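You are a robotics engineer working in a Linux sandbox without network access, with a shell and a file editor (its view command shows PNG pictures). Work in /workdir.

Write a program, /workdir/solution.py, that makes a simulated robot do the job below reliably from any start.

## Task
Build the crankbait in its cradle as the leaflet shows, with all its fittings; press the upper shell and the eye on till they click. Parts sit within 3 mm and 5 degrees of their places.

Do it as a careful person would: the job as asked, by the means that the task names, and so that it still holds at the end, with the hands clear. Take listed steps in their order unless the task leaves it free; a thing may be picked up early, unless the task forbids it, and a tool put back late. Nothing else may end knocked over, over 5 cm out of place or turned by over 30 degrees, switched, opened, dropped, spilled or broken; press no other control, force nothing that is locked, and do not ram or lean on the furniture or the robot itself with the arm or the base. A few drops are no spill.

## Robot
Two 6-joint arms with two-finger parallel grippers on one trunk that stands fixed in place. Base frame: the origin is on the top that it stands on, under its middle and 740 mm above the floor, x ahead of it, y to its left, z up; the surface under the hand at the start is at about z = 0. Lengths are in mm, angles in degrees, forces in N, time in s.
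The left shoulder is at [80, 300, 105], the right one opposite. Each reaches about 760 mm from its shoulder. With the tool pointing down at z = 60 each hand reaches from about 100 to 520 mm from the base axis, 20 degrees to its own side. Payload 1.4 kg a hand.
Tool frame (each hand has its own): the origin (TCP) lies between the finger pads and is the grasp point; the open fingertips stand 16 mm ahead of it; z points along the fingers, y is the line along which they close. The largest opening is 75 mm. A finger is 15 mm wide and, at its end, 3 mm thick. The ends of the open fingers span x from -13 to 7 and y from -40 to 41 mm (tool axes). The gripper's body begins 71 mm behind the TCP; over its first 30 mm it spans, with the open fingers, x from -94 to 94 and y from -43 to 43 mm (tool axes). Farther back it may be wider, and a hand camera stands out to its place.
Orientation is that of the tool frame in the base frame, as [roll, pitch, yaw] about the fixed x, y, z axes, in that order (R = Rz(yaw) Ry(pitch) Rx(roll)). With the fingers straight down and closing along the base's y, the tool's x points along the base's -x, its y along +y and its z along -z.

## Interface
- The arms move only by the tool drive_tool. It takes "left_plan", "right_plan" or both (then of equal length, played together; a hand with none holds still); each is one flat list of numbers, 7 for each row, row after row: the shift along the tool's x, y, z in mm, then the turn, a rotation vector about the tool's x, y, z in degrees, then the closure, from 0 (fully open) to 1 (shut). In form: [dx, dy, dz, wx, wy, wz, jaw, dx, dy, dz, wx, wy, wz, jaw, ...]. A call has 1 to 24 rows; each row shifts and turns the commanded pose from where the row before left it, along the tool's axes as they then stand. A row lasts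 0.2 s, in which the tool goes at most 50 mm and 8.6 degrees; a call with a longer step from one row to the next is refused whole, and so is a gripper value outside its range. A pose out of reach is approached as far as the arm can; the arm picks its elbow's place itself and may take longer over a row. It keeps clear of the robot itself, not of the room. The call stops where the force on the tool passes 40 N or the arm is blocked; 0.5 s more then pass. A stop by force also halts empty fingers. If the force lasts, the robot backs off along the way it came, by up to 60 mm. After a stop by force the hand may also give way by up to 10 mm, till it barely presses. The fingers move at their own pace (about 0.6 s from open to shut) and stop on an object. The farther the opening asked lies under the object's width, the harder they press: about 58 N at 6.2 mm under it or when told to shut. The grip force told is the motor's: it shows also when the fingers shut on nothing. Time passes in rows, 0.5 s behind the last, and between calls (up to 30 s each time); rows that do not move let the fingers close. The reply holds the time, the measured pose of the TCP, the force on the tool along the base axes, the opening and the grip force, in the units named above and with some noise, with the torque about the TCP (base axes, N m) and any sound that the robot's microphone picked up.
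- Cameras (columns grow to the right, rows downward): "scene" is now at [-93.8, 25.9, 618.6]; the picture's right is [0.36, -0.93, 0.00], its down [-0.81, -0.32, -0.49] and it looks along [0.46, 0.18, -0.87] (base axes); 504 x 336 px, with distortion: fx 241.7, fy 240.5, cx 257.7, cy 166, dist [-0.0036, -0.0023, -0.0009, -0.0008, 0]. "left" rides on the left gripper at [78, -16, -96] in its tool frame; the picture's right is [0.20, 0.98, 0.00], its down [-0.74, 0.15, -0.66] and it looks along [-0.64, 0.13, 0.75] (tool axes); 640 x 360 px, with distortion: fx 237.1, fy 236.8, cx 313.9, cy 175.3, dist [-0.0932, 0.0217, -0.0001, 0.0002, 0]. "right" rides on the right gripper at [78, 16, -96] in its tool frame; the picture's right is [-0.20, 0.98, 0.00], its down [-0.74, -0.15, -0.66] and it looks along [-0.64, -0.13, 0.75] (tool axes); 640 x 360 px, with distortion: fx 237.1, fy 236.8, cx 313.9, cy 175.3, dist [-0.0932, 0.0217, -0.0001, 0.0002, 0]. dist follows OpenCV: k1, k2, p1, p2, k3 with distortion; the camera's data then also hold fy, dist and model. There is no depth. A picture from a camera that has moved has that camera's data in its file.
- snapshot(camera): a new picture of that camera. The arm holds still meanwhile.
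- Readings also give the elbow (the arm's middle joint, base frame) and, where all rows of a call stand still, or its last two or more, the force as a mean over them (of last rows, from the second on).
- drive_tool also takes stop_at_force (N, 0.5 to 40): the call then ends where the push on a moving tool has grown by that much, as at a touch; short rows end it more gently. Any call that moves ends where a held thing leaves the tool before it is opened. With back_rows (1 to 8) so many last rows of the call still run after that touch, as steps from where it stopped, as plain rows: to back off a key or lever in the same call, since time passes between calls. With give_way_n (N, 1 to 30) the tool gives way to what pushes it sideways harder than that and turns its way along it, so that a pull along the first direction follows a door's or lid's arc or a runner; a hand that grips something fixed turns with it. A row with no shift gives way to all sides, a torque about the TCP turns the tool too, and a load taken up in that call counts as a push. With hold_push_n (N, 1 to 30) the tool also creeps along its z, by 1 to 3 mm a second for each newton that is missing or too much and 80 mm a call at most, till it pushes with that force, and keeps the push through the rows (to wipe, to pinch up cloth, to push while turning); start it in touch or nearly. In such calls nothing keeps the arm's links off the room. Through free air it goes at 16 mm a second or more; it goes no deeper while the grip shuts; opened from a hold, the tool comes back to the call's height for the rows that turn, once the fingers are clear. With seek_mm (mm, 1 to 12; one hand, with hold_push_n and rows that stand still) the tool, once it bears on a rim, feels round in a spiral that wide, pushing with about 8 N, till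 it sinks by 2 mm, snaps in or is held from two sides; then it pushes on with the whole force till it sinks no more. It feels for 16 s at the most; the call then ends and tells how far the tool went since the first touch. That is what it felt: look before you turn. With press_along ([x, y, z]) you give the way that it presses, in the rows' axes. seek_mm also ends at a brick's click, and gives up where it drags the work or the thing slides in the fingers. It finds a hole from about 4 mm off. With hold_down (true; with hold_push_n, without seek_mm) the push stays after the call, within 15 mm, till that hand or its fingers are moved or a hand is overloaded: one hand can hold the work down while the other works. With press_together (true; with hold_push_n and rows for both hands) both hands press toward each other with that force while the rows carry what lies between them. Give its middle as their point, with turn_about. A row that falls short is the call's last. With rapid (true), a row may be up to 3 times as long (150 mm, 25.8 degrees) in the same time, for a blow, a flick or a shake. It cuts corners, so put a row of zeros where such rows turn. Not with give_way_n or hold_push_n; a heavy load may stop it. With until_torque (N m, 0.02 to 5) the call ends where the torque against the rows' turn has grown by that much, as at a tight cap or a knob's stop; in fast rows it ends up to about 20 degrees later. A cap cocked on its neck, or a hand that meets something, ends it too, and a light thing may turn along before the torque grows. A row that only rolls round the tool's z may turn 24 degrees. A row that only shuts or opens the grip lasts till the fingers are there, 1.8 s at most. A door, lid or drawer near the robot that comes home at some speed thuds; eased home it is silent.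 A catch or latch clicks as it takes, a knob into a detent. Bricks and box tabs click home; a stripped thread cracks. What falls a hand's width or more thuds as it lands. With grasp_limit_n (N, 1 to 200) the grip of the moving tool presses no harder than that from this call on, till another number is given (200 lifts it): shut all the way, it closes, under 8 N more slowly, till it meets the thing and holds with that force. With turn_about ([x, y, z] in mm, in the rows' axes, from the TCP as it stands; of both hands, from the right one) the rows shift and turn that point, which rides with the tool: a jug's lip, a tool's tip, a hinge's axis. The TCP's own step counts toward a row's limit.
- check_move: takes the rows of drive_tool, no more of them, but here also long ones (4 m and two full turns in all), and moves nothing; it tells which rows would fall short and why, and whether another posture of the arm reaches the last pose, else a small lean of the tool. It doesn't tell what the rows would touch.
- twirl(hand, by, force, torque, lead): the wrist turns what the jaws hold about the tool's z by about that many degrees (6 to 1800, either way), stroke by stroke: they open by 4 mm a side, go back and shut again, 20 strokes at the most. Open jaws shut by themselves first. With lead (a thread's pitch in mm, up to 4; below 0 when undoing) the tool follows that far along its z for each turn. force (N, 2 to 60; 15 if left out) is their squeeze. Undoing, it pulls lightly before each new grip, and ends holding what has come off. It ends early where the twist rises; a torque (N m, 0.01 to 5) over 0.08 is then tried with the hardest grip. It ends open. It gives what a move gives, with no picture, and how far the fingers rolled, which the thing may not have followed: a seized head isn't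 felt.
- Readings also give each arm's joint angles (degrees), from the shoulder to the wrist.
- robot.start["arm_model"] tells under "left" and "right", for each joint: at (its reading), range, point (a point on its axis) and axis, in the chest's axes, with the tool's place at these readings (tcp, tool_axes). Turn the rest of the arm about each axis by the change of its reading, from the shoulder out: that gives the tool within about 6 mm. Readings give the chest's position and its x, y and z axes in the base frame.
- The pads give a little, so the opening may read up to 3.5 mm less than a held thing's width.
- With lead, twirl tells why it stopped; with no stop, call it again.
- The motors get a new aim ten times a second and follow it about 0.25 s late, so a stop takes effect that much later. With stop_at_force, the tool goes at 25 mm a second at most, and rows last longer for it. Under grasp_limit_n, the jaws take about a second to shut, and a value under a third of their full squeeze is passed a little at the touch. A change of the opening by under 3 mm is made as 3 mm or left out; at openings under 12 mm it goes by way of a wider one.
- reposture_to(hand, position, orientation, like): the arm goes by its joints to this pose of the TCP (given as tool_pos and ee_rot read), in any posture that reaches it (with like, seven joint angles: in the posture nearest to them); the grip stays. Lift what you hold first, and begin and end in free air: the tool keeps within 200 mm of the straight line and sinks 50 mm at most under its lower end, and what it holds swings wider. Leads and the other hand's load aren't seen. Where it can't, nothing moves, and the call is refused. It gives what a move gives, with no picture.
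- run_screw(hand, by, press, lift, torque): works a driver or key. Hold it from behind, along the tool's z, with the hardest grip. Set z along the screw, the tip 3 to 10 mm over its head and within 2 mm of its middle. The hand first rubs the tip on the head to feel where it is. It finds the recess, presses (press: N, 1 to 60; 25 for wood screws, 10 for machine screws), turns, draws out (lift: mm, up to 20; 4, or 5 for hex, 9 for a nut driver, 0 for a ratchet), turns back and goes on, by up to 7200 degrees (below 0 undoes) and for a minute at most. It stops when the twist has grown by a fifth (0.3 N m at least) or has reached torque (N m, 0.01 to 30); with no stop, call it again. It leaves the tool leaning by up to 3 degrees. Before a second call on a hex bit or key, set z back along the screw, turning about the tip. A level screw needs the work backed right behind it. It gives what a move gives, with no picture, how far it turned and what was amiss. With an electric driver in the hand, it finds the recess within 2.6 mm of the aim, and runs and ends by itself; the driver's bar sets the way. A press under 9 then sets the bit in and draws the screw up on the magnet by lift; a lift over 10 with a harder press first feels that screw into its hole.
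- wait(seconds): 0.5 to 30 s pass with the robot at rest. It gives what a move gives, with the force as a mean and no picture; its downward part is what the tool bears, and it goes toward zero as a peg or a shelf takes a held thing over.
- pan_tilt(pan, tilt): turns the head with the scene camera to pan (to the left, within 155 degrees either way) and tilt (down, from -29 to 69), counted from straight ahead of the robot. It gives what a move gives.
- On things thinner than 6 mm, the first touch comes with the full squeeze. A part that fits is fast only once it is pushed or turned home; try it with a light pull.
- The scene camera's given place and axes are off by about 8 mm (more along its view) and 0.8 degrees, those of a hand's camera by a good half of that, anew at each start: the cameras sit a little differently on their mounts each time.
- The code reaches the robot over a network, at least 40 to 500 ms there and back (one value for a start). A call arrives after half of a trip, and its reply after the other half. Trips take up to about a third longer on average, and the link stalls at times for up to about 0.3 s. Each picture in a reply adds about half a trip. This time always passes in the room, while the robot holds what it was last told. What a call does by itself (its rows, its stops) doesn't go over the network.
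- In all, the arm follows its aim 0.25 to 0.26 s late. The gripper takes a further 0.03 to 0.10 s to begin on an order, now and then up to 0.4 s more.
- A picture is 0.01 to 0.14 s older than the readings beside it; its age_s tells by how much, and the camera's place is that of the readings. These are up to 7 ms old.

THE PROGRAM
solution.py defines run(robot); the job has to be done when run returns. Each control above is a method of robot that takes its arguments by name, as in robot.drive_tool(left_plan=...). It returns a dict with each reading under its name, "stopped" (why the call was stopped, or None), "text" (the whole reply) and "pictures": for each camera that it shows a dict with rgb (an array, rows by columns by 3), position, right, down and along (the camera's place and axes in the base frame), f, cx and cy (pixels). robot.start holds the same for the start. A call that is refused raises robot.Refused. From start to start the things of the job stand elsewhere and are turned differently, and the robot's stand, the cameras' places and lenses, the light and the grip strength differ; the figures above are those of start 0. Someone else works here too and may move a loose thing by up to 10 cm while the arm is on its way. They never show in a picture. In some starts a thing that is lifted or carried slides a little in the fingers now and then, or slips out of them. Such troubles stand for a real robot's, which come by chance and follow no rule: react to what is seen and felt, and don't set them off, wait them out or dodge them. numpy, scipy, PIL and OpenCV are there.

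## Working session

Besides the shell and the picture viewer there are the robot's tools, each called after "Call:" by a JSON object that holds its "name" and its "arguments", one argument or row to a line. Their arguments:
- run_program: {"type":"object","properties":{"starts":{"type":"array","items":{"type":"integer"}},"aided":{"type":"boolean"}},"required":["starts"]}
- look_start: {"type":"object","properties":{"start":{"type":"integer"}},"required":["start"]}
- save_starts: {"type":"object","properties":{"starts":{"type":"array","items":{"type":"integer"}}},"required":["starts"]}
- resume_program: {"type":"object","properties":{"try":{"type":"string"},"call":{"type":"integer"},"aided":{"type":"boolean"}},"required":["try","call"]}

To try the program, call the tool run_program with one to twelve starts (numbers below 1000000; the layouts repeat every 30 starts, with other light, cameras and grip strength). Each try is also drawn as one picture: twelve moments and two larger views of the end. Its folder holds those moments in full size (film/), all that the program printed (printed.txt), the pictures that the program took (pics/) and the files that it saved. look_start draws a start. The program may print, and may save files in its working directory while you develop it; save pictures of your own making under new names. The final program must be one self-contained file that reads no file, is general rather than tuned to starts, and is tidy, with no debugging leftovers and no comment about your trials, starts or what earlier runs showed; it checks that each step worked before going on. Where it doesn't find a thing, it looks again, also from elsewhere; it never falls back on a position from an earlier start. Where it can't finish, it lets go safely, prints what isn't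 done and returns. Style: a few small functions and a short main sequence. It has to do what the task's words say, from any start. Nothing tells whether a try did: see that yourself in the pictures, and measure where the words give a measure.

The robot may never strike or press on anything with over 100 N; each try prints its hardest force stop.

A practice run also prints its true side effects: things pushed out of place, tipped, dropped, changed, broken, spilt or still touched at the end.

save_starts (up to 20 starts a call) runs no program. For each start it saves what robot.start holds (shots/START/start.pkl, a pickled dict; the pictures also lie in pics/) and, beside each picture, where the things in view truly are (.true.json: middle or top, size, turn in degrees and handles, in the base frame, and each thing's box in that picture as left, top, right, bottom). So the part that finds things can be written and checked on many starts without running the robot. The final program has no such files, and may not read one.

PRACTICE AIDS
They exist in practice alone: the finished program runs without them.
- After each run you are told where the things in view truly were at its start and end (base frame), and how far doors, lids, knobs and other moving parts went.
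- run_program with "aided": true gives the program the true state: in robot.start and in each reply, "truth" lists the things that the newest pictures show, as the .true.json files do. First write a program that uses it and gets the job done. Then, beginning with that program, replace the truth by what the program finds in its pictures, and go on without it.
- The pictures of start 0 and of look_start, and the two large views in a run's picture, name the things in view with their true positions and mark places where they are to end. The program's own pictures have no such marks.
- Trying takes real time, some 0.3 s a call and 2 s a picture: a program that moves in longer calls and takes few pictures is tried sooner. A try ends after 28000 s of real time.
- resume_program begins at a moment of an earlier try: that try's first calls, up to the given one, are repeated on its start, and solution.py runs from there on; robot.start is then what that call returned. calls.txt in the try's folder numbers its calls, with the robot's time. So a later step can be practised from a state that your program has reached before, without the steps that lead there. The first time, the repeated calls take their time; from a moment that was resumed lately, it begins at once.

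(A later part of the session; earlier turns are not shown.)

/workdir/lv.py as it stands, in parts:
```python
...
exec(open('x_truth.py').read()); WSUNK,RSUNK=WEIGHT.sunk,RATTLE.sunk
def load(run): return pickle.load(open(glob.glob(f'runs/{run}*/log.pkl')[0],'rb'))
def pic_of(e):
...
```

Call:
{"name": "run_program", "arguments": {
  "starts": [0,1,2,4,5,6,7,10],
  "aided": true
}}

```text
start 0: the program ran to its end; ended at 1361 s after 470 calls; force stops 0; side effects: none; picture: runs/017_start0/film.png
truly, at the start (base frame, mm): lure cradle middle [301.0, 139.0, 11.0], turned -46.0 degrees; lower lure shell middle [231.0, 495.0, 19.0], turned 2.0 degrees; ballast weight middle [384.0, -183.0, 22.0], turned 37.0 degrees; rattle capsule middle [368.0, -96.0, 22.0], turned -30.0 degrees; hook hanger middle [303.0, -32.0, 23.0], turned -91.0 degrees; ballast weight middle [474.0, 10.0, 7.0], turned 156.0 degrees; rattle capsule middle [345.0, -185.0, 22.0], turned -15.0 degrees; hook hanger middle [302.0, -81.0, 23.0], turned -91.0 degrees; diving lip middle [371.0, -48.0, 26.0], turned -91.0 degrees; tail fin middle [303.0, -148.0, 23.0], turned -91.0 degrees; upper lure shell middle [409.0, 503.0, 23.0], turned 58.0 degrees; lure eye middle [373.0, -144.0, 22.0], turned -91.0 degrees; lure shell board middle [348.0, 464.0, 9.0], turned -98.0 degrees; lure fittings board middle [364.0, -99.0, 11.0], turned -91.0 degrees; leaflet middle [595.0, 114.0, 133.0], turned -88.0 degrees; blue t-shirt middle [354.0, 687.0, 30.0], its own corners (two of the hem, then the upper outer ends) [[388.0, 800.0, 3.0], [296.0, 692.0, 2.0], [311.0, 678.0, 14.0], [429.0, 726.0, 1.0]], the middle of its top edge [325.0, 624.0, 5.0], 19% lying open
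truly, at the end (base frame, mm): lure cradle middle [301.0, 139.0, 11.0], turned -46.0 degrees; lower lure shell middle [292.0, 148.0, 20.0], turned -47.0 degrees; ballast weight middle [273.0, 172.0, 23.0], turned 71.0 degrees; hook hanger middle [288.0, -43.0, 23.0], turned -89.0 degrees; ballast weight middle [394.0, 41.0, 7.0], turned 157.0 degrees; diving lip middle [358.0, -54.0, 27.0], turned -90.0 degrees; leaflet middle [259.0, -268.0, 40.0], turned -90.0 degrees; lure shell board middle [348.0, 464.0, 9.0], turned -98.0 degrees; lure fittings board middle [350.0, -108.0, 11.0], turned -89.0 degrees
#76 lower shell
   rim lower shell [ 1.3 -0.2  7. ]
   sought [0.1 1.3 0.6]
   end lower shell [0.2 1.2 0.4]
#112 weight 1
the weight 1 is not to be found; trying again
the weight 1 is not to be found; trying again
the weight 1 is not to be found; trying again
   end weight 1 [0.3 0.4 0.8]
#385 weight 2
the weight 2 is not to be found; trying again
Traceback (most recent call last):
  File "solution.py", line 1640, in run
    try: _run(Spy(robot))
         ~~~~^^^^^^^^^^^^
  File "solution.py", line 1572, in run
    install(bench, part)
    ~~~~~~~^^^^^^^^^^^^^
  File "solution.py", line 1635, in install
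    TAG[0]=part.name; checkpoint(bench,part.name); _install(bench,part)
                                                   ~~~~~~~~^^^^^^^^^^^^
  File "solution.py", line 1550, in install
    if advance(bench, part):
       ~~~~~~~^^^^^^^^^^^^^
  File "solution.py", line 1538, in advance
    find(bench, part)
    ~~~~^^^^^^^^^^^^^
  File "solution.py", line 1637, in find
    _find(bench,part)
    ~~~~~^^^^^^^^^^^^
  File "solution.py", line 1227, in find
    for T in candidates(bench, part):
             ~~~~~~~~~~^^^^^^^^^^^^^
  File "solution.py", line 1220, in candidates
    pictures = list(survey(bench, WORK))
  File "solution.py", line 1117, in survey
    picture = view(bench, np.r_[point, 0], 300, [arm])
  File "solution.py", line 1063, in view
    travel(bench, arm, T)
    ~~~~~~^^^^^^^^^^^^^^^
  File "solution.py", line 1043, in travel
    park(bench, bench.arms[arm is bench.arms[0]])
    ~~~~^^^^^^^^^^^^^^^^^^^^^^^^^^^^^^^^^^^^^^^^^
  File "solution.py", line 1037, in park
    swing(bench, arm, PARKED)
    ~~~~~^^^^^^^^^^^^^^^^^^^^
  File "solution.py", line 1031, in swing
    if not arm.play(np.array([np.interp(marks, rows, angles) for angles in path.T]).T):
           ~~~~~~~~^^^^^^^^^^^^^^^^^^^^^^^^^^^^^^^^^^^^^^^^^^^^^^^^^^^^^^^^^^^^^^^^^^^
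  File "solution.py", line 660, in play
    reply = self.robot.drive_tool(**{self.side + '_plan': rows[k:k + 24].ravel().tolist()}, **options)
  File "solution.py", line 1588, in call
    if s.n>=CAP: raise RuntimeError('cap')
                 ^^^^^^^^^^^^^^^^^^^^^^^^^
RuntimeError: cap

start 1: the program ran to its end; ended at 749 s after 338 calls; force stops 0; side effects: none; picture: runs/017_start1/film.png
truly, at the start (base frame, mm): lure cradle middle [360.0, -94.0, 11.0], turned -21.0 degrees; lower lure shell middle [162.0, 161.0, 19.0], turned -152.0 degrees; ballast weight middle [360.0, -420.0, 10.0], turned 92.0 degrees; rattle capsule middle [455.0, -332.0, 22.0], turned -152.0 degrees; hook hanger middle [294.0, -224.0, 23.0], turned -90.0 degrees; ballast weight middle [404.0, -393.0, 10.0], turned -161.0 degrees; rattle capsule middle [387.0, -288.0, 22.0], turned -112.0 degrees; hook hanger middle [294.0, -274.0, 23.0], turned -90.0 degrees; diving lip middle [362.0, -239.0, 26.0], turned -90.0 degrees; tail fin middle [296.0, -341.0, 23.0], turned -90.0 degrees; upper lure shell middle [368.0, 320.0, 19.0], turned 146.0 degrees; lure eye middle [366.0, -335.0, 22.0], turned -90.0 degrees; lure fittings board middle [356.0, -290.0, 11.0], turned -90.0 degrees; lure shell board middle [278.0, 243.0, 9.0], turned -78.0 degrees; blue t-shirt middle [354.0, 487.0, 30.0], its own corners (two of the hem, then the upper outer ends) [[388.0, 600.0, 3.0], [296.0, 492.0, 2.0], [311.0, 478.0, 14.0], [429.0, 526.0, 1.0]], the middle of its top edge [325.0, 424.0, 5.0], 19% lying open; leaflet middle [619.0, -95.0, 133.0], turned -87.0 degrees
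truly, at the end (base frame, mm): lure cradle middle [360.0, -94.0, 11.0], turned -21.0 degrees; lower lure shell middle [348.0, -90.0, 20.0], turned -22.0 degrees; ballast weight middle [322.0, -77.0, 23.0], turned 128.0 degrees; rattle capsule middle [455.0, -332.0, 22.0], turned -152.0 degrees; hook hanger middle [294.0, -224.0, 23.0], turned -90.0 degrees; ballast weight middle [342.0, -86.0, 23.0], turned -115.0 degrees; rattle capsule middle [387.0, -288.0, 22.0], turned -112.0 degrees; hook hanger middle [294.0, -274.0, 23.0], turned -90.0 degrees; diving lip middle [362.0, -239.0, 26.0], turned -90.0 degrees; tail fin middle [296.0, -341.0, 23.0], turned -90.0 degrees; upper lure shell middle [368.0, 320.0, 19.0], turned 146.0 degrees; lure eye middle [366.0, -335.0, 22.0], turned -90.0 degrees; lure shell board middle [278.0, 243.0, 9.0], turned -78.0 degrees; lure fittings board middle [356.0, -290.0, 11.0], turned -90.0 degrees; blue t-shirt middle [354.0, 487.0, 30.0], its own corners (two of the hem, then the upper outer ends) [[388.0, 600.0, 3.0], [296.0, 492.0, 2.0], [311.0, 478.0, 14.0], [429.0, 526.0, 1.0]], the middle of its top edge [325.0, 424.0, 5.0], 19% lying open
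#65 lower shell
   end lower shell [-0.6  0.3  0.1]
#99 weight 1
   end weight 1 [0.4 0.3 1.3]
#131 weight 2
the fingers missed the weight 2; trying again
   end weight 2 [-0.3  0.2  3. ]
#176 rattle 1
the rattle 1 is not where it was; trying again
the fingers missed the rattle 1; trying again
the fingers missed the rattle 1; trying again
the fingers missed the rattle 1; trying again
the fingers missed the rattle 1; trying again
the fingers missed the rattle 1; trying again
the fingers missed the rattle 1; trying again
the fingers missed the rattle 1; trying again
the fingers missed the rattle 1; trying again
the fingers missed the rattle 1; trying again
the fingers missed the rattle 1; trying again
the rattle 1 is not where it was; trying again
Stopped: the rattle 1 would not go in. Not done: rattle 1, rattle 2, hanger 1, hanger 2, lip, fin, upper shell, eye

start 2: the program ran to its end; ended at 459 s after 184 calls; force stops 0; side effects: none; picture: runs/017_start2/film.png
truly, at the start (base frame, mm): lure cradle middle [316.0, 188.0, 11.0], turned -117.0 degrees; lower lure shell middle [424.0, 496.0, 24.0], turned 75.0 degrees; ballast weight middle [376.0, -116.0, 22.0], turned -157.0 degrees; rattle capsule middle [417.0, 14.0, 10.0], turned 39.0 degrees; hook hanger middle [259.0, -65.0, 23.0], turned -89.0 degrees; ballast weight middle [349.0, -130.0, 22.0], turned -98.0 degrees; rattle capsule middle [468.0, -188.0, 10.0], turned 28.0 degrees; hook hanger middle [260.0, -115.0, 23.0], turned -89.0 degrees; diving lip middle [328.0, -79.0, 26.0], turned -89.0 degrees; tail fin middle [264.0, -182.0, 23.0], turned -89.0 degrees; upper lure shell middle [520.0, 481.0, 15.0], turned 69.0 degrees; lure eye middle [334.0, -175.0, 22.0],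 turned -89.0 degrees; lure shell board middle [394.0, 448.0, 9.0], turned -103.0 degrees; lure fittings board middle [323.0, -130.0, 11.0], turned -89.0 degrees; leaflet middle [605.0, 64.0, 133.0], turned -87.0 degrees; blue t-shirt middle [354.0, 687.0, 30.0], its own corners (two of the hem, then the upper outer ends) [[388.0, 800.0, 3.0], [296.0, 692.0, 2.0], [311.0, 678.0, 14.0], [429.0, 726.0, 1.0]], the middle of its top edge [325.0, 624.0, 5.0], 19% lying open
truly, at the end (base frame, mm): lure cradle middle [316.0, 188.0, 11.0], turned -117.0 degrees; lower lure shell middle [321.0, 199.0, 20.0], turned -117.0 degrees; ballast weight middle [376.0, -116.0, 22.0], turned -157.0 degrees; rattle capsule middle [417.0, 14.0, 10.0], turned 39.0 degrees; hook hanger middle [259.0, -65.0, 23.0], turned -89.0 degrees; ballast weight middle [349.0, -130.0, 22.0], turned -98.0 degrees; rattle capsule middle [468.0, -188.0, 10.0], turned 28.0 degrees; hook hanger middle [260.0, -115.0, 23.0], turned -89.0 degrees; diving lip middle [328.0, -79.0, 26.0], turned -89.0 degrees; tail fin middle [264.0, -182.0, 23.0], turned -89.0 degrees; upper lure shell middle [520.0, 481.0, 15.0], turned 69.0 degrees; lure eye middle [334.0, -175.0, 22.0], turned -89.0 degrees; lure shell board middle [394.0, 448.0, 9.0], turned -103.0 degrees; lure fittings board middle [323.0, -130.0, 11.0], turned -89.0 degrees; blue t-shirt middle [354.0, 687.0, 30.0], its own corners (two of the hem, then the upper outer ends) [[388.0, 800.0, 3.0], [296.0, 692.0, 2.0], [311.0, 678.0, 14.0], [429.0, 726.0, 1.0]], the middle of its top edge [325.0, 624.0, 5.0], 19% lying open
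#69 lower shell
   end lower shell [-0.4  0.3 -0.2]
#105 weight 1
no hand can move the weight 1; trying again
no hand can move the weight 1; trying again
no hand can move the weight 1; trying again
no hand can move the weight 1; trying again
no hand can move the weight 1; trying again
no hand can move the weight 1; trying again
no hand can move the weight 1; trying again
no hand can move the weight 1; trying again
no hand can move the weight 1; trying again
no hand can move the weight 1; trying again
no hand can move the weight 1; trying again
the fingers missed the weight 1; trying again
Stopped: the weight 1 would not go in. Not done: weight 1, weight 2, rattle 1, rattle 2, hanger 1, hanger 2, lip, fin, upper shell, eye

start 4: the program ran to its end; ended at 1139 s after 470 calls; force stops 0; side effects: none; picture: runs/017_start4/film.png
truly, at the start (base frame, mm): lure cradle middle [291.0, 218.0, 11.0], turned 8.0 degrees; lower lure shell middle [151.0, 461.0, 22.0], turned -121.0 degrees; ballast weight middle [474.0, -43.0, 10.0], turned 139.0 degrees; rattle capsule middle [379.0, -190.0, 22.0], turned 64.0 degrees; hook hanger middle [304.0, -53.0, 23.0], turned -83.0 degrees; ballast weight middle [442.0, -145.0, 22.0], turned -164.0 degrees; rattle capsule middle [319.0, -21.0, 10.0], turned -149.0 degrees; hook hanger middle [310.0, -103.0, 23.0], turned -83.0 degrees; diving lip middle [373.0, -60.0, 26.0], turned -83.0 degrees; tail fin middle [320.0, -169.0, 23.0], turned -83.0 degrees; upper lure shell middle [310.0, 503.0, 21.0], turned -99.0 degrees; lure eye middle [389.0, -155.0, 22.0], turned -83.0 degrees; leaflet middle [606.0, 225.0, 133.0], turned -89.0 degrees; lure fittings board middle [373.0, -111.0, 11.0], turned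 -83.0 degrees; lure shell board middle [256.0, 430.0, 9.0], turned -80.0 degrees; blue t-shirt middle [354.0, 687.0, 30.0], its own corners (two of the hem, then the upper outer ends) [[388.0, 800.0, 3.0], [296.0, 692.0, 2.0], [311.0, 678.0, 14.0], [429.0, 726.0, 1.0]], the middle of its top edge [325.0, 624.0, 5.0], 19% lying open
truly, at the end (base frame, mm): lure cradle middle [291.0, 218.0, 11.0], turned 7.0 degrees; lower lure shell middle [278.0, 217.0, 20.0], turned 8.0 degrees; ballast weight middle [270.0, 218.0, 23.0], turned -5.0 degrees; rattle capsule middle [379.0, -190.0, 22.0], turned 64.0 degrees; hook hanger middle [304.0, -53.0, 23.0], turned -83.0 degrees; ballast weight middle [248.0, 215.0, 23.0], turned 107.0 degrees; rattle capsule middle [319.0, -21.0, 10.0], turned -149.0 degrees; hook hanger middle [310.0, -103.0, 23.0], turned -83.0 degrees; diving lip middle [373.0, -60.0, 26.0], turned -83.0 degrees; tail fin middle [320.0, -169.0, 23.0], turned -83.0 degrees; upper lure shell middle [310.0, 503.0, 21.0], turned -99.0 degrees; lure eye middle [389.0, -155.0, 22.0], turned -83.0 degrees; lure fittings board middle [373.0, -111.0, 11.0], turned -83.0 degrees; lure shell board middle [256.0, 430.0, 9.0], turned -80.0 degrees; leaflet middle [606.0, 225.0, 133.0], turned -89.0 degrees; blue t-shirt middle [354.0, 687.0, 30.0], its own corners (two of the hem, then the upper outer ends) [[388.0, 800.0, 3.0], [296.0, 692.0, 2.0], [311.0, 678.0, 14.0], [429.0, 726.0, 1.0]], the middle of its top edge [325.0, 624.0, 5.0], 19% lying open
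#68 lower shell
   end lower shell [-2.1  0.1  3.2]
#125 weight 1
the weight 1 is not where it was; trying again
the weight 1 is not where it was; trying again
the weight 1 is not where it was; trying again
the weight 1 is not where it was; trying again
the weight 1 is not where it was; trying again
the weight 1 is not where it was; trying again
the weight 1 is not where it was; trying again
the weight 1 is not where it was; trying again
the weight 1 is not where it was; trying again
the weight 1 is not where it was; trying again
   end weight 1 [-0.3  0.2  1.4]
#270 weight 2
the weight 2 is not to be found; trying again
   end weight 2 [-0.8 -1.   2.9]
#413 rattle 1
the rattle 1 is not to be found; trying again
Traceback (most recent call last):
  File "solution.py", line 1640, in run
    try: _run(Spy(robot))
         ~~~~^^^^^^^^^^^^
  File "solution.py", line 1572, in run
    install(bench, part)
    ~~~~~~~^^^^^^^^^^^^^
  File "solution.py", line 1635, in install
    TAG[0]=part.name; checkpoint(bench,part.name); _install(bench,part)
                                                   ~~~~~~~~^^^^^^^^^^^^
  File "solution.py", line 1550, in install
    if advance(bench, part):
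       ~~~~~~~^^^^^^^^^^^^^
  File "solution.py", line 1538, in advance
    find(bench, part)
    ~~~~^^^^^^^^^^^^^
  File "solution.py", line 1637, in find
    _find(bench,part)
    ~~~~~^^^^^^^^^^^^
  File "solution.py", line 1227, in find
    for T in candidates(bench, part):
             ~~~~~~~~~~^^^^^^^^^^^^^
  File "solution.py", line 1220, in candidates
    pictures = list(survey(bench, WORK))
  File "solution.py", line 1117, in survey
    picture = view(bench, np.r_[point, 0], 300, [arm])
  File "solution.py", line 1064, in view
    return bench.look(arm)
           ~~~~~~~~~~^^^^^
  File "solution.py", line 1598, in _logged
    p=_look(bench,arm); import sys
  File "solution.py", line 911, in look
    picture = arm.snapshot()
  File "solution.py", line 704, in snapshot
    picture = Picture(self.robot.snapshot(camera=self.side)['pictures'][self.side])
                      ~~~~~~~~~~~~~~~~~~~^^^^^^^^^^^^^^^^^^
  File "solution.py", line 1588, in call
    if s.n>=CAP: raise RuntimeError('cap')
                 ^^^^^^^^^^^^^^^^^^^^^^^^^
RuntimeError: cap

start 5: the program ran to its end; ended at 1104 s after 470 calls; force stops 0; side effects: none; picture: runs/017_start5/film.png
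truly, at the start (base frame, mm): lure cradle middle [313.0, 184.0, 11.0], turned 87.0 degrees; lower lure shell middle [185.0, 517.0, 16.0], turned -107.0 degrees; ballast weight middle [310.0, 13.0, 10.0], turned -63.0 degrees; rattle capsule middle [356.0, -92.0, 22.0], turned 167.0 degrees; hook hanger middle [313.0, -44.0, 23.0], turned -93.0 degrees; ballast weight middle [471.0, 8.0, 10.0], turned -45.0 degrees; rattle capsule middle [470.0, -127.0, 22.0], turned -46.0 degrees; hook hanger middle [311.0, -94.0, 23.0], turned -93.0 degrees; diving lip middle [381.0, -63.0, 26.0], turned -93.0 degrees; tail fin middle [310.0, -161.0, 23.0], turned -93.0 degrees; upper lure shell middle [377.0, 463.0, 22.0], turned 76.0 degrees; lure eye middle [380.0, -159.0, 22.0], turned -93.0 degrees; lure fittings board middle [372.0, -114.0, 11.0], turned -93.0 degrees; lure shell board middle [288.0, 451.0, 9.0], turned -106.0 degrees; leaflet middle [606.0, 213.0, 133.0], turned -89.0 degrees; blue t-shirt middle [354.0, 687.0, 30.0], its own corners (two of the hem, then the upper outer ends) [[388.0, 800.0, 3.0], [296.0, 692.0, 2.0], [311.0, 678.0, 14.0], [429.0, 726.0, 1.0]], the middle of its top edge [325.0, 624.0, 5.0], 19% lying open
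truly, at the end (base frame, mm): lure cradle middle [313.0, 184.0, 11.0], turned 87.0 degrees; lower lure shell middle [311.0, 172.0, 20.0], turned 87.0 degrees; hook hanger middle [313.0, -44.0, 23.0], turned -93.0 degrees; rattle capsule middle [186.0, -3.0, 10.0], turned -169.0 degrees; hook hanger middle [311.0, -94.0, 23.0], turned -93.0 degrees; diving lip middle [381.0, -63.0, 26.0], turned -93.0 degrees; tail fin middle [310.0, -161.0, 23.0], turned -93.0 degrees; upper lure shell middle [377.0, 463.0, 22.0], turned 76.0 degrees; lure eye middle [380.0, -160.0, 22.0], turned -95.0 degrees; lure fittings board middle [372.0, -114.0, 11.0], turned -93.0 degrees; leaflet middle [606.0, 213.0, 133.0], turned -89.0 degrees
#70 lower shell
   end lower shell [ 0.1 -0.4  0.7]
#104 weight 1
   end weight 1 [-0.2  0.   1.1]
#139 weight 2
   end weight 2 [-0.5  0.9  2.1]
#174 rattle 1
the rattle 1 is not where it was; trying again
the rattle 1 is not where it was; trying again
the rattle 1 is not where it was; trying again
   rim rattle 1 [-1.3  0.8  9.2]
  #239 rattle 1 stopped in row 2 (right hand): it sank and bears again, or is held from two sides; the commanded pose is now the measured one []
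   sought [-2.1  0.2  3.9]
   end rattle 1 [-0.7  0.8  3.3]
the fingers missed the rattle 1; trying again
#315 rattle 2
the rattle 2 is not to be found; trying again
the fingers missed the rattle 2; trying again
the fingers missed the rattle 2; trying again
Traceback (most recent call last):
  File "solution.py", line 1640, in run
    try: _run(Spy(robot))
         ~~~~^^^^^^^^^^^^
  File "solution.py", line 1572, in run
    install(bench, part)
    ~~~~~~~^^^^^^^^^^^^^
  File "solution.py", line 1635, in install
    TAG[0]=part.name; checkpoint(bench,part.name); _install(bench,part)
                                                   ~~~~~~~~^^^^^^^^^^^^
  File "solution.py", line 1550, in install
    if advance(bench, part):
       ~~~~~~~^^^^^^^^^^^^^
  File "solution.py", line 1542, in advance
    pick(bench, part)
    ~~~~^^^^^^^^^^^^^
  File "solution.py", line 1373, in pick
    descend(arm, part.T @ grip.T)
    ~~~~~~~^^^^^^^^^^^^^^^^^^^^^^
  File "solution.py", line 1359, in descend
    arm.move(at(z=-lag) @ T, 5)
    ~~~~~~~~^^^^^^^^^^^^^^^^^^^
  File "solution.py", line 687, in move
    return self.play([*self.lead(path), self.lead(path)[-1], path[-1]])
           ~~~~~~~~~^^^^^^^^^^^^^^^^^^^^^^^^^^^^^^^^^^^^^^^^^^^^^^^^^^^
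  File "solution.py", line 660, in play
    reply = self.robot.drive_tool(**{self.side + '_plan': rows[k:k + 24].ravel().tolist()}, **options)
  File "solution.py", line 1588, in call
    if s.n>=CAP: raise RuntimeError('cap')
                 ^^^^^^^^^^^^^^^^^^^^^^^^^
RuntimeError: cap

start 6: the program ran to its end; ended at 1395 s after 470 calls; force stops 0; side effects: none; picture: runs/017_start6/film.png
truly, at the start (base frame, mm): lure cradle middle [317.0, -150.0, 11.0], turned 40.0 degrees; lower lure shell middle [138.0, 102.0, 10.0], turned 85.0 degrees; ballast weight middle [386.0, -399.0, 22.0], turned -68.0 degrees; rattle capsule middle [351.0, -392.0, 22.0], turned 168.0 degrees; hook hanger middle [307.0, -338.0, 23.0], turned -88.0 degrees; ballast weight middle [484.0, -468.0, 10.0], turned -74.0 degrees; hook hanger middle [309.0, -388.0, 23.0], turned -88.0 degrees; diving lip middle [376.0, -350.0, 26.0], turned -88.0 degrees; tail fin middle [314.0, -454.0, 23.0], turned -88.0 degrees; upper lure shell middle [367.0, 210.0, 19.0], turned -37.0 degrees; lure eye middle [384.0, -446.0, 22.0], turned -88.0 degrees; blue t-shirt middle [354.0, 387.0, 30.0], its own corners (two of the hem, then the upper outer ends) [[388.0, 500.0, 3.0], [296.0, 392.0, 2.0], [311.0, 378.0, 14.0], [429.0, 426.0, 1.0]], the middle of its top edge [325.0, 324.0, 5.0], 19% lying open; lure fittings board middle [372.0, -401.0, 11.0], turned -88.0 degrees; leaflet middle [598.0, -223.0, 133.0], turned -90.0 degrees; lure shell board middle [267.0, 154.0, 9.0], turned -89.0 degrees; striped lure body middle [443.0, 640.0, 36.0], turned -90.0 degrees
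truly, at the end (base frame, mm): lure cradle middle [317.0, -150.0, 11.0], turned 40.0 degrees; lower lure shell middle [308.0, -157.0, 20.0], turned 39.0 degrees; rattle capsule middle [351.0, -392.0, 22.0], turned 168.0 degrees; hook hanger middle [307.0, -338.0, 23.0], turned -88.0 degrees; ballast weight middle [484.0, -468.0, 10.0], turned -74.0 degrees; rattle capsule middle [229.0, -402.0, 10.0], turned -72.0 degrees; hook hanger middle [309.0, -388.0, 23.0], turned -88.0 degrees; diving lip middle [376.0, -350.0, 26.0], turned -88.0 degrees; tail fin middle [314.0, -454.0, 23.0], turned -88.0 degrees; upper lure shell middle [367.0, 210.0, 19.0], turned -37.0 degrees; lure eye middle [384.0, -446.0, 22.0], turned -88.0 degrees; blue t-shirt middle [354.0, 387.0, 30.0], its own corners (two of the hem, then the upper outer ends) [[388.0, 500.0, 3.0], [296.0, 392.0, 2.0], [311.0, 378.0, 14.0], [429.0, 426.0, 1.0]], the middle of its top edge [325.0, 324.0, 5.0], 19% lying open; lure shell board middle [267.0, 154.0, 9.0], turned -89.0 degrees; lure fittings board middle [372.0, -401.0, 11.0], turned -88.0 degrees; striped lure body middle [443.0, 640.0, 36.0], turned -90.0 degrees; lure parts board middle [350.0, 670.0, 14.0], turned -90.0 degrees
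#63 lower shell
   end lower shell [ 0.5 -0.7  2.5]
#98 weight 1
   end weight 1 [0.6 0.3 2. ]
#129 weight 2
no hand can move the weight 2; trying again
no hand can move the weight 2; trying again
the weight 2 is not to be found; trying again
the weight 2 is not to be found; trying again
the weight 2 is not where it was; trying again
the weight 2 is not where it was; trying again
the weight 2 is not where it was; trying again
the weight 2 is not to be found; trying again
Traceback (most recent call last):
  File "solution.py", line 1640, in run
    try: _run(Spy(robot))
         ~~~~^^^^^^^^^^^^
  File "solution.py", line 1572, in run
    install(bench, part)
    ~~~~~~~^^^^^^^^^^^^^
  File "solution.py", line 1635, in install
    TAG[0]=part.name; checkpoint(bench,part.name); _install(bench,part)
                                                   ~~~~~~~~^^^^^^^^^^^^
  File "solution.py", line 1550, in install
    if advance(bench, part):
       ~~~~~~~^^^^^^^^^^^^^
  File "solution.py", line 1538, in advance
    find(bench, part)
    ~~~~^^^^^^^^^^^^^
  File "solution.py", line 1637, in find
    _find(bench,part)
    ~~~~~^^^^^^^^^^^^
  File "solution.py", line 1227, in find
    for T in candidates(bench, part):
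             ~~~~~~~~~~^^^^^^^^^^^^^
  File "solution.py", line 1220, in candidates
    pictures = list(survey(bench, WORK))
  File "solution.py", line 1117, in survey
    picture = view(bench, np.r_[point, 0], 300, [arm])
  File "solution.py", line 1063, in view
    travel(bench, arm, T)
    ~~~~~~^^^^^^^^^^^^^^^
  File "solution.py", line 1044, in travel
    swing(bench, arm, arm.solve(T)[0])
    ~~~~~^^^^^^^^^^^^^^^^^^^^^^^^^^^^^
  File "solution.py", line 1031, in swing
    if not arm.play(np.array([np.interp(marks, rows, angles) for angles in path.T]).T):
           ~~~~~~~~^^^^^^^^^^^^^^^^^^^^^^^^^^^^^^^^^^^^^^^^^^^^^^^^^^^^^^^^^^^^^^^^^^^
  File "solution.py", line 660, in play
    reply = self.robot.drive_tool(**{self.side + '_plan': rows[k:k + 24].ravel().tolist()}, **options)
  File "solution.py", line 1588, in call
    if s.n>=CAP: raise RuntimeError('cap')
                 ^^^^^^^^^^^^^^^^^^^^^^^^^
RuntimeError: cap

start 7: the program ran to its end; ended at 833 s after 442 calls; force stops 0; side effects: none; picture: runs/017_start7/film.png
truly, at the start (base frame, mm): lure cradle middle [277.0, 186.0, 11.0], turned 0.0 degrees; lower lure shell middle [313.0, 498.0, 17.0], turned -13.0 degrees; ballast weight middle [335.0, -208.0, 22.0], turned -55.0 degrees; ballast weight middle [421.0, -102.0, 10.0], turned -48.0 degrees; rattle capsule middle [385.0, -82.0, 10.0], turned -153.0 degrees; diving lip middle [351.0, -115.0, 26.0], turned -122.0 degrees; tail fin middle [242.0, -167.0, 23.0], turned -122.0 degrees; upper lure shell middle [328.0, 336.0, 24.0], turned 81.0 degrees; lure shell board middle [309.0, 391.0, 9.0], turned -99.0 degrees; lure fittings board middle [319.0, -155.0, 11.0], turned -122.0 degrees; leaflet middle [578.0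, 119.0, 133.0], turned -89.0 degrees; blue t-shirt middle [304.0, 637.0, 30.0], its own corners (two of the hem, then the upper outer ends) [[338.0, 750.0, 3.0], [246.0, 642.0, 2.0], [261.0, 628.0, 14.0], [379.0, 676.0, 1.0]], the middle of its top edge [275.0, 574.0, 5.0], 19% lying open
truly, at the end (base frame, mm): lure cradle middle [277.0, 186.0, 11.0], turned 0.0 degrees; lower lure shell middle [264.0, 187.0, 20.0], turned 0.0 degrees; ballast weight middle [335.0, -208.0, 22.0], turned -55.0 degrees; rattle capsule middle [295.0, -232.0, 22.0], turned 172.0 degrees; ballast weight middle [421.0, -102.0, 10.0], turned -48.0 degrees; rattle capsule middle [385.0, -82.0, 10.0], turned -153.0 degrees; diving lip middle [351.0, -115.0, 26.0], turned -122.0 degrees; tail fin middle [242.0, -167.0, 23.0], turned -122.0 degrees; upper lure shell middle [328.0, 336.0, 24.0], turned 81.0 degrees; lure eye middle [304.0, -199.0, 22.0], turned -122.0 degrees; lure shell board middle [309.0, 391.0, 9.0], turned -99.0 degrees; lure fittings board middle [319.0, -155.0, 11.0], turned -122.0 degrees; blue t-shirt middle [304.0, 637.0, 29.0], its own corners (two of the hem, then the upper outer ends) [[338.0, 750.0, 3.0], [246.0, 642.0, 2.0], [261.0, 629.0, 14.0], [379.0, 676.0, 1.0]], the middle of its top edge [275.0, 574.0, 5.0], 19% lying open
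#60 lower shell
   end lower shell [ 0.4  0.3 -0. ]
   in seat? lower shell [ 0.1 -2.6  0.3] [-0.5  0.  -0. ]
   end lower shell [-0.  -1.3  0.6]
   in seat? lower shell [-0.1 -2.8 -0.6] [ 0.2  0.3 -0.5]
   end lower shell [-0.8  0.7  5.7]
   end lower shell [-0.7  1.   5.6]
   end lower shell [ 0.1 -1.4  0.3]
   in seat? lower shell [ 1.5 -1.6 -1.5] [0.2 0.6 0.8]
   end lower shell [ 0.3 -1.6  0.3]
   in seat? lower shell [ 1.  -1.8 -1.3] [0.2 0.5 0.6]
   end lower shell [-0.8  0.4  5.9]
   end lower shell [-0.8  0.6  5.5]
   end lower shell [ 0.1 -1.4 -0.1]
   in seat? lower shell [ 1.  -3.6 -0.6] [0.5 0.5 0.9]
   end lower shell [ 0.1 -1.5  0.6]
   in seat? lower shell [ 1.  -3.7 -0.5] [0.4 0.5 1. ]
   end lower shell [ 0.  -1.4  0.5]
   in seat? lower shell [ 1.1 -3.6 -0.7] [0.3 0.5 0.7]
   end lower shell [ 0.  -1.7  0.7]
   in seat? lower shell [ 0.9 -2.  -1.2] [0.2 0.5 0.8]
   end lower shell [ 0.2 -1.5 -0.1]
   in seat? lower shell [ 1.1 -1.9 -1.2] [-0.   0.5  0.8]
   end lower shell [ 0.2 -1.4 -0. ]
   in seat? lower shell [ 0.6 -4.3 -0.2] [0.3 0.6 0.8]
   end lower shell [ 0.1 -1.3  0.4]
   in seat? lower shell [ 1.  -3.7 -0.5] [0.3 0.5 1. ]
   end lower shell [ 0.1 -1.3  0.3]
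Stopped: the lower shell would not go in. Not done: lower shell, weight 1, weight 2, rattle 1, rattle 2, hanger 1, hanger 2, lip, fin, upper shell, eye

start 10: the program ran to its end; ended at 273 s after 96 calls; force stops 0; side effects: crank lower is still touched; picture: runs/017_start10/film.png
truly, at the start (base frame, mm): lure cradle middle [329.0, 202.0, 11.0], turned -169.0 degrees; lower lure shell middle [126.0, 475.0, 17.0], turned 72.0 degrees; ballast weight middle [199.0, -28.0, 10.0], turned 83.0 degrees; rattle capsule middle [426.0, -112.0, 10.0], turned -13.0 degrees; hook hanger middle [244.0, 26.0, 23.0], turned -90.0 degrees; ballast weight middle [191.0, 15.0, 10.0], turned -106.0 degrees; rattle capsule middle [396.0, -28.0, 22.0], turned 63.0 degrees; hook hanger middle [244.0, -24.0, 23.0], turned -90.0 degrees; diving lip middle [312.0, 11.0, 26.0], turned -90.0 degrees; tail fin middle [246.0, -91.0, 23.0], turned -90.0 degrees; upper lure shell middle [347.0, 449.0, 19.0], turned 100.0 degrees; leaflet middle [576.0, 220.0, 133.0], turned -90.0 degrees; lure shell board middle [250.0, 478.0, 9.0], turned -86.0 degrees; lure fittings board middle [306.0, -40.0, 11.0], turned -90.0 degrees
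truly, at the end (base frame, mm): lure cradle middle [329.0, 202.0, 11.0], turned -169.0 degrees; lower lure shell middle [199.0, 341.0, 193.0], turned 24.0 degrees; ballast weight middle [199.0, -28.0, 10.0], turned 83.0 degrees; rattle capsule middle [426.0, -112.0, 10.0], turned -13.0 degrees; hook hanger middle [244.0, 26.0, 23.0], turned -90.0 degrees; ballast weight middle [191.0, 15.0, 10.0], turned -106.0 degrees; hook hanger middle [244.0, -24.0, 23.0], turned -90.0 degrees; diving lip middle [312.0, 11.0, 26.0], turned -90.0 degrees; tail fin middle [246.0, -91.0, 23.0], turned -90.0 degrees; upper lure shell middle [347.0, 449.0, 19.0], turned 100.0 degrees; lure shell board middle [250.0, 478.0, 9.0], turned -86.0 degrees; lure fittings board middle [306.0, -40.0, 11.0], turned -90.0 degrees; leaflet middle [576.0, 220.0, 133.0], turned -90.0 degrees; blue t-shirt middle [304.0, 737.0, 30.0], its own corners (two of the hem, then the upper outer ends) [[338.0, 850.0, 3.0], [246.0, 742.0, 2.0], [261.0, 728.0, 14.0], [379.0, 776.0, 1.0]], the middle of its top edge [275.0, 674.0, 5.0], 19% lying open
#66 lower shell
the left arm was stopped on its way; trying again
the left arm was stopped on its way; trying again
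the left arm was stopped on its way; trying again
the left arm was stopped on its way; trying again
the left arm was stopped on its way; trying again
the left arm was stopped on its way; trying again
the left arm was stopped on its way; trying again
the left arm was stopped on its way; trying again
the left arm was stopped on its way; trying again
the left arm was stopped on its way; trying again
the left arm was stopped on its way; trying again
the left arm was stopped on its way; trying again
Stopped: the lower shell would not go in. Not done: lower shell, weight 1, weight 2, rattle 1, rattle 2, hanger 1, hanger 2, lip, fin, upper shell, eye
```

```bash
cd /workdir && python3 lv.py 017_start1 176 200 vc | cut -c1-190
```

```text
(no output)
```

View /workdir/v/a.png

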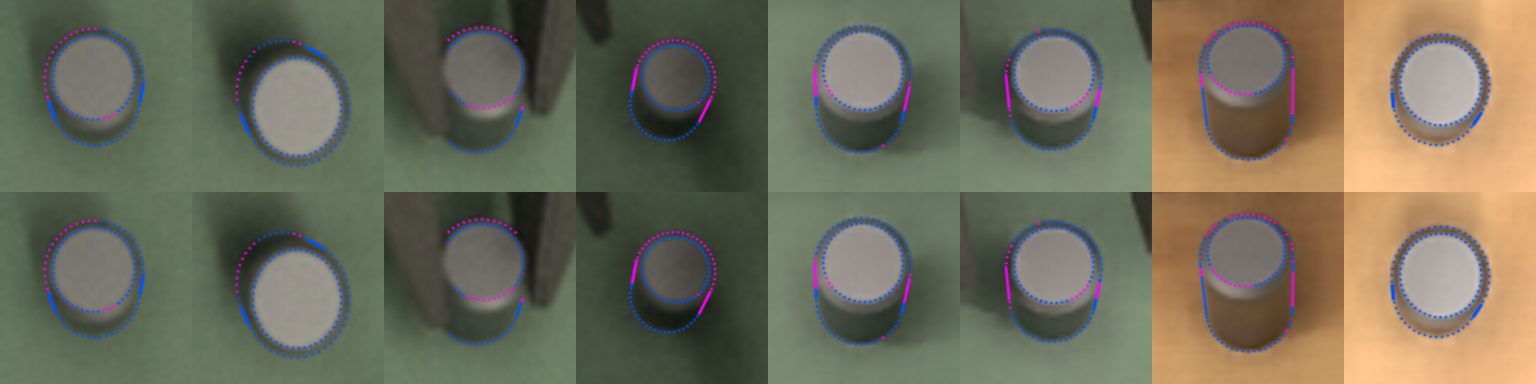

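```bash
cd /workdir && ls -la runs/017_start1 runs/017_start10 | head -40; ls -d runs/017_start1*
```

```text
runs/017_start1:
total 38300
drwxr-xr-x  4 agent agent     4096 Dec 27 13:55 .
drwxr-xr-x 39 agent agent     4096 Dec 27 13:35 ..
-rw-r--r--  1 agent agent     7368 Jan  1  1970 calls.txt
-rw-r--r--  1 agent agent   151422 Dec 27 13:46 ck_131.z
-rw-r--r--  1 agent agent   151332 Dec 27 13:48 ck_176.z
-rw-r--r--  1 agent agent   148527 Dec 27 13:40 ck_65.z
-rw-r--r--  1 agent agent   149070 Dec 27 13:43 ck_99.z
drwxr-xr-x  2 agent agent     4096 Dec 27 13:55 film
-rw-r--r--  1 agent agent  1411574 Jan  1  1970 film.png
-rw-r--r--  1 agent agent 37082382 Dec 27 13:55 log.pkl
drwxr-xr-x  2 agent agent    12288 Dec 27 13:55 pics
-rw-r--r--  1 agent agent      872 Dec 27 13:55 printed.txt
-rw-r--r--  1 agent agent    75375 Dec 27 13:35 solution.py

runs/017_start10:
total 10024
drwxr-xr-x  4 agent agent    4096 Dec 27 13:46 .
drwxr-xr-x 39 agent agent    4096 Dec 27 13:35 ..
-rw-r--r--  1 agent agent    1963 Jan  1  1970 calls.txt
-rw-r--r--  1 agent agent  150986 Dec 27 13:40 ck_66.z
drwxr-xr-x  2 agent agent    4096 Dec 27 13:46 film
-rw-r--r--  1 agent agent 1315715 Jan  1  1970 film.png
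-rw-r--r--  1 agent agent 8689350 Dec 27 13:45 log.pkl
drwxr-xr-x  2 agent agent    4096 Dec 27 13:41 pics
-rw-r--r--  1 agent agent     768 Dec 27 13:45 printed.txt
-rw-r--r--  1 agent agent   75375 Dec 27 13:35 solution.py
runs/017_start1
runs/017_start10
```

```bash
cd /workdir && sed -i "s#glob.glob(f'runs/{run}\*/log.pkl')\[0\]#sorted(glob.glob(f'runs/{run}*/log.pkl'),key=len)[0]#" lv.py && python3 lv.py 017_start1 176 204 v | cut -c1-190
```

```text
#176 weight 2 view1064<examine r tip [349.1 -71.7  70.5] o24.5 F-0.6 cl fit [342.3 -85.3  14.1] y-23.2 t7.0 s0.97 n70 true [342, -86, 23] y-115 t0
#178 rattle 1 view1064<examine r tip [ 377.4 -312.6   54.4] o24.5 F0.5 cblrhhfe fit [ 362.2 -335.5   12.9] y7.4 t2.8 s0.80 n55 true [387, -288, 22] y-112 t0
#180 rattle 1 view1064<examine r tip [ 357.8 -351.1   62.8] o24.5 F-0.6 brhf fit [ 362.  -336.     9.2] y14.6 t0.9 s0.61 n54 true [387, -288, 22] y-112 t0
#183 rattle 1 refit1313<pick r tip [ 361.2 -335.1   62.4] o24.5 F-0.2 brhhf fit [ 362.5 -335.5   12. ] y-120.6 t0.0 s0.43 n63 true [387, -288, 22] y-112 t0
#186 rattle 1 view1064<examine r tip [ 344.6 -353.8   48.7] o24.5 F0.9 bhhf fit [ 362.6 -334.7   22. ] y-120.9 t5.4 s0.90 n72 true [387, -288, 22] y-112 t0
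#188 rattle 1 view1064<examine r tip [ 375.8 -335.8   68.6] o24.5 F-1.3 cbl fit [ 360.6 -334.2   16.6] y-118.9 t4.6 s0.51 n64 true [387, -288, 22] y-112 t0
#191 rattle 1 refit1313<pick r tip [ 361.9 -333.4   68.7] o24.5 F-1.6 cblrlf fit [ 362.  -334.6   16.1] y1.6 t6.4 s0.92 n76 true [387, -288, 22] y-112 t0
#193 rattle 1 refit1313<pick r tip [ 359.9 -333.6   47.1] o24.5 F-0.6 cbllf fit [ 363.5 -335.2   11.8] y1.1 t9.7 s0.77 n70 true [387, -288, 22] y-112 t0
#200 rattle 1 view1064<examine r tip [ 380.4 -322.7   53.5] o11.9 F-1.2 cblrhhl fit [ 363.1 -334.7   12.8] y1.3 t3.9 s0.83 n60 true [387, -288, 22] y-112 t0
#202 rattle 1 view1064<examine r tip [ 354.8 -348.7   61.7] o11.9 F1.1 bhhf fit [ 362.4 -335.7    8.7] y5.6 t1.6 s0.66 n51 true [387, -288, 22] y-112 t0
```

View /workdir/v/a.png

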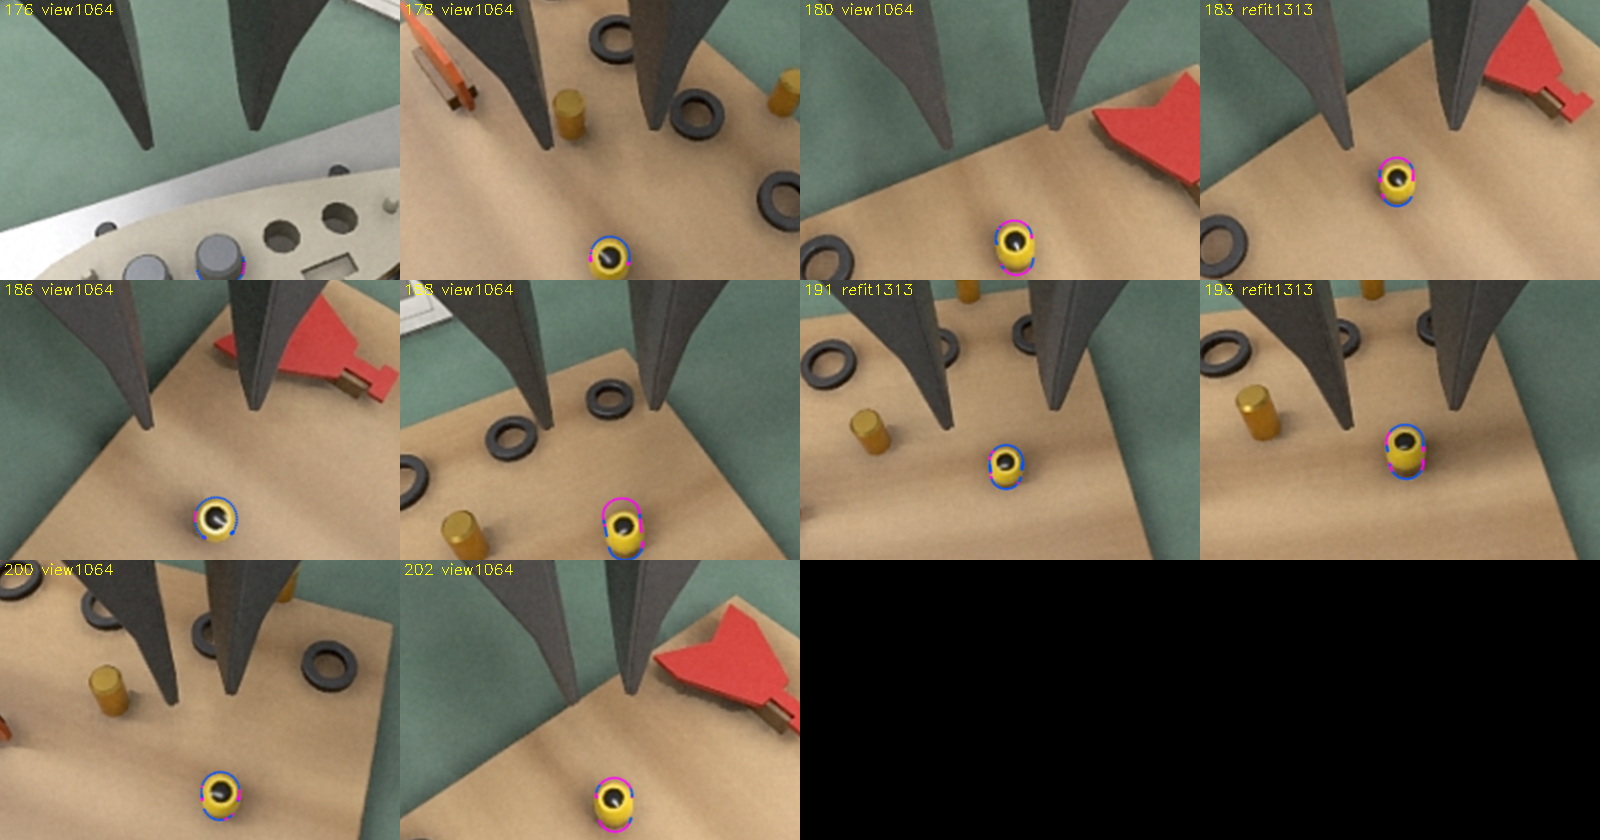

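```bash
cd /workdir && python3 lv.py 017_start2 105 116  | cut -c1-170; python3 lv.py 017_start4 125 150  | cut -c1-170;  python3 lv.py 017_start0 112 135 | cut -c1-170; python3 lv.py 017_start10 66 84 c | cut -c1-220
```

```text
#105 lower shell view1064<examine l tip [319.  197.7 104.2] o65.0 F0.4 c fit [325.4 199.7  23.9] y-116.8 t0.1 s0.80 n423 true [321, 199, 20] y-117 t0
#107 weight 1 view1064<examine l tip [396.8 -77.9  51.7] o65.0 F-1.4 bwrhh fit [ 381.2 -117.3   13.2] y16.1 t2.3 s0.82 n132 true [376, -116, 22] y-157 t0
#109 weight 1 view1064<examine l tip [342.6 -51.   42.4] o65.0 F0.6 cbwrhl fit [ 380.1 -116.4   13.4] y-3.5 t2.7 s0.65 n140 true [376, -116, 22] y-157 t0
#112 weight 1 view1064<examine l tip [385.5 -81.8  49.1] o65.0 F0.5 brhh fit [ 383.7 -117.1   12.8] y10.0 t7.2 s0.69 n134 true [376, -116, 22] y-157 t0
#114 weight 1 view1064<examine l tip [345.9 -54.2  49.6] o65.0 F1.0 cbrrhl fit [ 383.4 -116.     7.4] y-2.4 t5.3 s0.47 n140 true [376, -116, 22] y-157 t0
#125 lower shell view1064<examine l tip [262.5 213.3 108.7] o65.1 F-1.0 cbu fit [283.2 213.7  24.2] y7.1 t0.4 s0.92 n469 true [279, 216, 20] y7 t0
#128 weight 1 view1064<examine l tip [449.  -58.7  51.6] o65.1 F-1.2 b fit [467.  -45.8   1.5] y-176.1 t100.2 s0.41 n135 true [474, -43, 10] y139 t0
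#130 weight 1 view1064<examine l tip [482.5 -40.5  68.7] o65.1 F0.0 bre fit [476.3 -41.8  -0.6] y0.4 t0.4 s0.39 n144 true [474, -43, 10] y139 t0
#132 weight 1 view1064<examine l tip [451.1 -58.4  55. ] o65.1 F0.0 b fit [447.4 -43.8  24.3] y122.5 t84.9 s0.53 n123 true [474, -43, 10] y139 t0
#134 weight 1 view1064<examine l tip [405.5 -53.4  41.4] o65.1 F0.2 bl fit [442.5 -43.9  19. ] y124.8 t77.2 s0.47 n162 true [474, -43, 10] y139 t0
#137 weight 1 refit1313<pick l tip [431.8 -31.6  64.6] o25.9 F-1.1 brhlfe fit [434.4 -39.9  22.2] y-58.3 t77.2 s0.23 n140 true [474, -43, 10] y139 t0
#140 weight 1 view1064<examine l tip [405.7 -53.4  53.9] o25.9 F0.4 brle fit [ 446.  -144.7   12.4] y7.0 t0.3 s0.73 n132 true [442, -145, 22] y-164 t0
#144 weight 1 view1064<examine r tip [ 432.  -115.7   40.3] o25.2 F-0.6 bwrhfe fit [ 448.2 -143.9   13.3] y9.6 t0.1 s0.66 n140 true [442, -145, 22] y-164 t0
#148 weight 1 refit1313<pick r tip [ 445.5 -143.    65.3] o25.2 F1.0 bwhhlfe fit [ 458.9 -150.7   12. ] y-80.4 t0.0 s0.00 n66 true [442, -145, 22] y-164 t0
#112 lower shell view1064<examine l tip [287.  158.3  91.1] o65.3 F0.9 cb fit [288.3 146.4  23.7] y-46.9 t0.0 s0.92 n482 true [293, 149, 20] y-46 t0
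#115 weight 1 view1064<examine l tip [437.1  -1.   43.2] o65.3 F-0.7 cbl fit [407.4  66.2  15.8] y-122.9 t92.4 s0.31 n134 true [474, 10, 7] y156 t90
#117 weight 1 view1064<examine l tip [485.9  25.1  29. ] o65.3 F-1.4 b fit [482.3   1.1  15.9] y-37.4 t104.7 s0.27 n156 true [474, 10, 7] y156 t90
#119 weight 1 view1064<examine l tip [444.7 -12.1  46.1] o65.3 F0.2 cbl fit [402.3  67.1  16. ] y-153.6 t98.3 s0.35 n166 true [474, 10, 7] y156 t90
#121 weight 1 view1064<examine l tip [487.2  23.3  31.6] o65.3 F1.7 b fit [403.4  68.9   6.7] y5.5 t2.3 s0.32 n120 true [474, 10, 7] y156 t90
#123 weight 1 view1064<survey l tip [356.8  29.5 139.8] o65.3 F2.1 cblhhl fit [342.1   9.8  17. ] y-151.9 t92.4 s0.45 n167 true [474, 10, 7] y156 t90
#125 weight 1 view1064<survey l tip [326.3 413.9 161.4] o65.3 F0.7 clu fit [260.8 257.3  16.8] y-19.0 t92.3 s0.45 n160 true [474, 10, 7] y156 t90
#127 weight 1 view1064<survey l tip [453.1 271.  145.8] o65.3 F-0.9 cbl fit [417.2  77.2  16.7] y-82.1 t90.3 s0.33 n158 true [474, 10, 7] y156 t90
#129 weight 1 view1064<survey l tip [122.7 542.4 160.6] o65.3 F-0.1 u 
#131 weight 1 view1064<survey l tip [268.1 297.2 113.6] o65.3 F-1.0 clu fit [257.6 244.5  17.2] y-66.3 t92.1 s0.39 n165 true [474, 10, 7] y156 t90
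#133 weight 1 view1064<survey l tip [500.3 580.5 116.3] o65.3 F-2.2 u 
#135 weight 1 view1064<survey l tip [526.2 192.9 131.3] o65.3 F-0.2 cbl fit [366.1  21.6  16.3] y-66.1 t90.6 s0.32 n167 true [474, 10, 7] y156 t90
#66  view1064<landmark l tip [320.5  -4.5 132.8] o25.1 F-2.7  
     #67 drive_tool left 17 t 158.8 [124.4, 493.6, 122.4] F [0.2, 1.4, 0.4] open 25.1 0.1 
#68 lower shell view1064<examine l tip [118.  481.4 107.6] o25.1 F0.4 lu fit [109.7 476.2  22.5] y72.6 t11.9 s0.99 n427 true [126, 475, 17] y72 t11
     #69 drive_tool left 19 t 165.5 [111.0, 493.4, 127.3] F [0.7, 1.2, 1.0] open 25.1 0.1 
#70 lower shell view1064<examine l tip [108.2 483.2 109.8] o25.1 F1.0 cl fit [111.2 475.8  22.4] y72.9 t11.5 s0.99 n482 true [126, 475, 17] y72 t11
     #71 drive_tool left 1 t 179.2 [110.5, 492.9, 126.8] F [0.7, -0.3, 0.0] open 66.9 0.0 
     #72 drive_tool left 17 t 183.3 [103.5, 470.4, 63.3] F [0.0, 0.8, 0.7] open 66.9 0.0 
#73 lower shell refit1313<pick l tip [103.1 456.7  51.1] o66.9 F0.7 lu fit [111.9 476.4  22.4] y72.7 t11.4 s0.99 n396 true [126, 475, 17] y72 t11
     #74 drive_tool left 13 t 187.4 [107.9, 474.3, 44.2] F [0.3, -0.4, -0.6] open 66.9 0.1 
#75 lower shell refit1313<pick l tip [107.7 460.6  32.1] o66.9 F-0.6 lu fit [111.5 476.1  22.4] y72.7 t11.5 s0.99 n375 true [126, 475, 17] y72 t11
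     #76 drive_tool left 6 t 190.2 [106.9, 472.5, 26.3] F [0.4, 0.1, -0.6] open 66.9 0.0 
     #77 drive_tool left 1 t 191.5 [107.2, 472.3, 26.4] F [1.1, 0.3, 0.4] open 53.2 40.1 
#78 lower shell pick1378<advance l tip [106.8 458.4  14.1] o53.2 F0.4 lu 
     #79 drive_tool left 7 t 194.3 [107.4, 474.9, 61.6] F [1.3, 0.8, -0.3] open 53.2 40.2 
#80 lower shell track1328<pick l tip [106.8 461.   49.1] o53.2 F-0.3 u fit [111.1 478.3  57.4] y72.8 t11.8 s0.87 n288 true [127, 478, 52] y72 t12
     #81 drive_tool left 11 t 202.7 [155.8, 181.6, 58.8] F [2.2, 1.6, 1.6] open 53.2 39.7 
     #82 drive_tool left 7 t 204.7 [156.9, 181.1, 91.6] F [0.0, 1.2, -2.6] open 53.2 39.9 
     #83 drive_tool left 2 t 210.5 [152.6, 178.7, 86.2] F [0.6, 0.2, -0.2] open 53.2 39.8 
     #84 drive_tool left 7 t 212.5 [153.3, 178.3, 119.2] F [-0.1, 1.1, -1.6] open 53.2 39.7 
```

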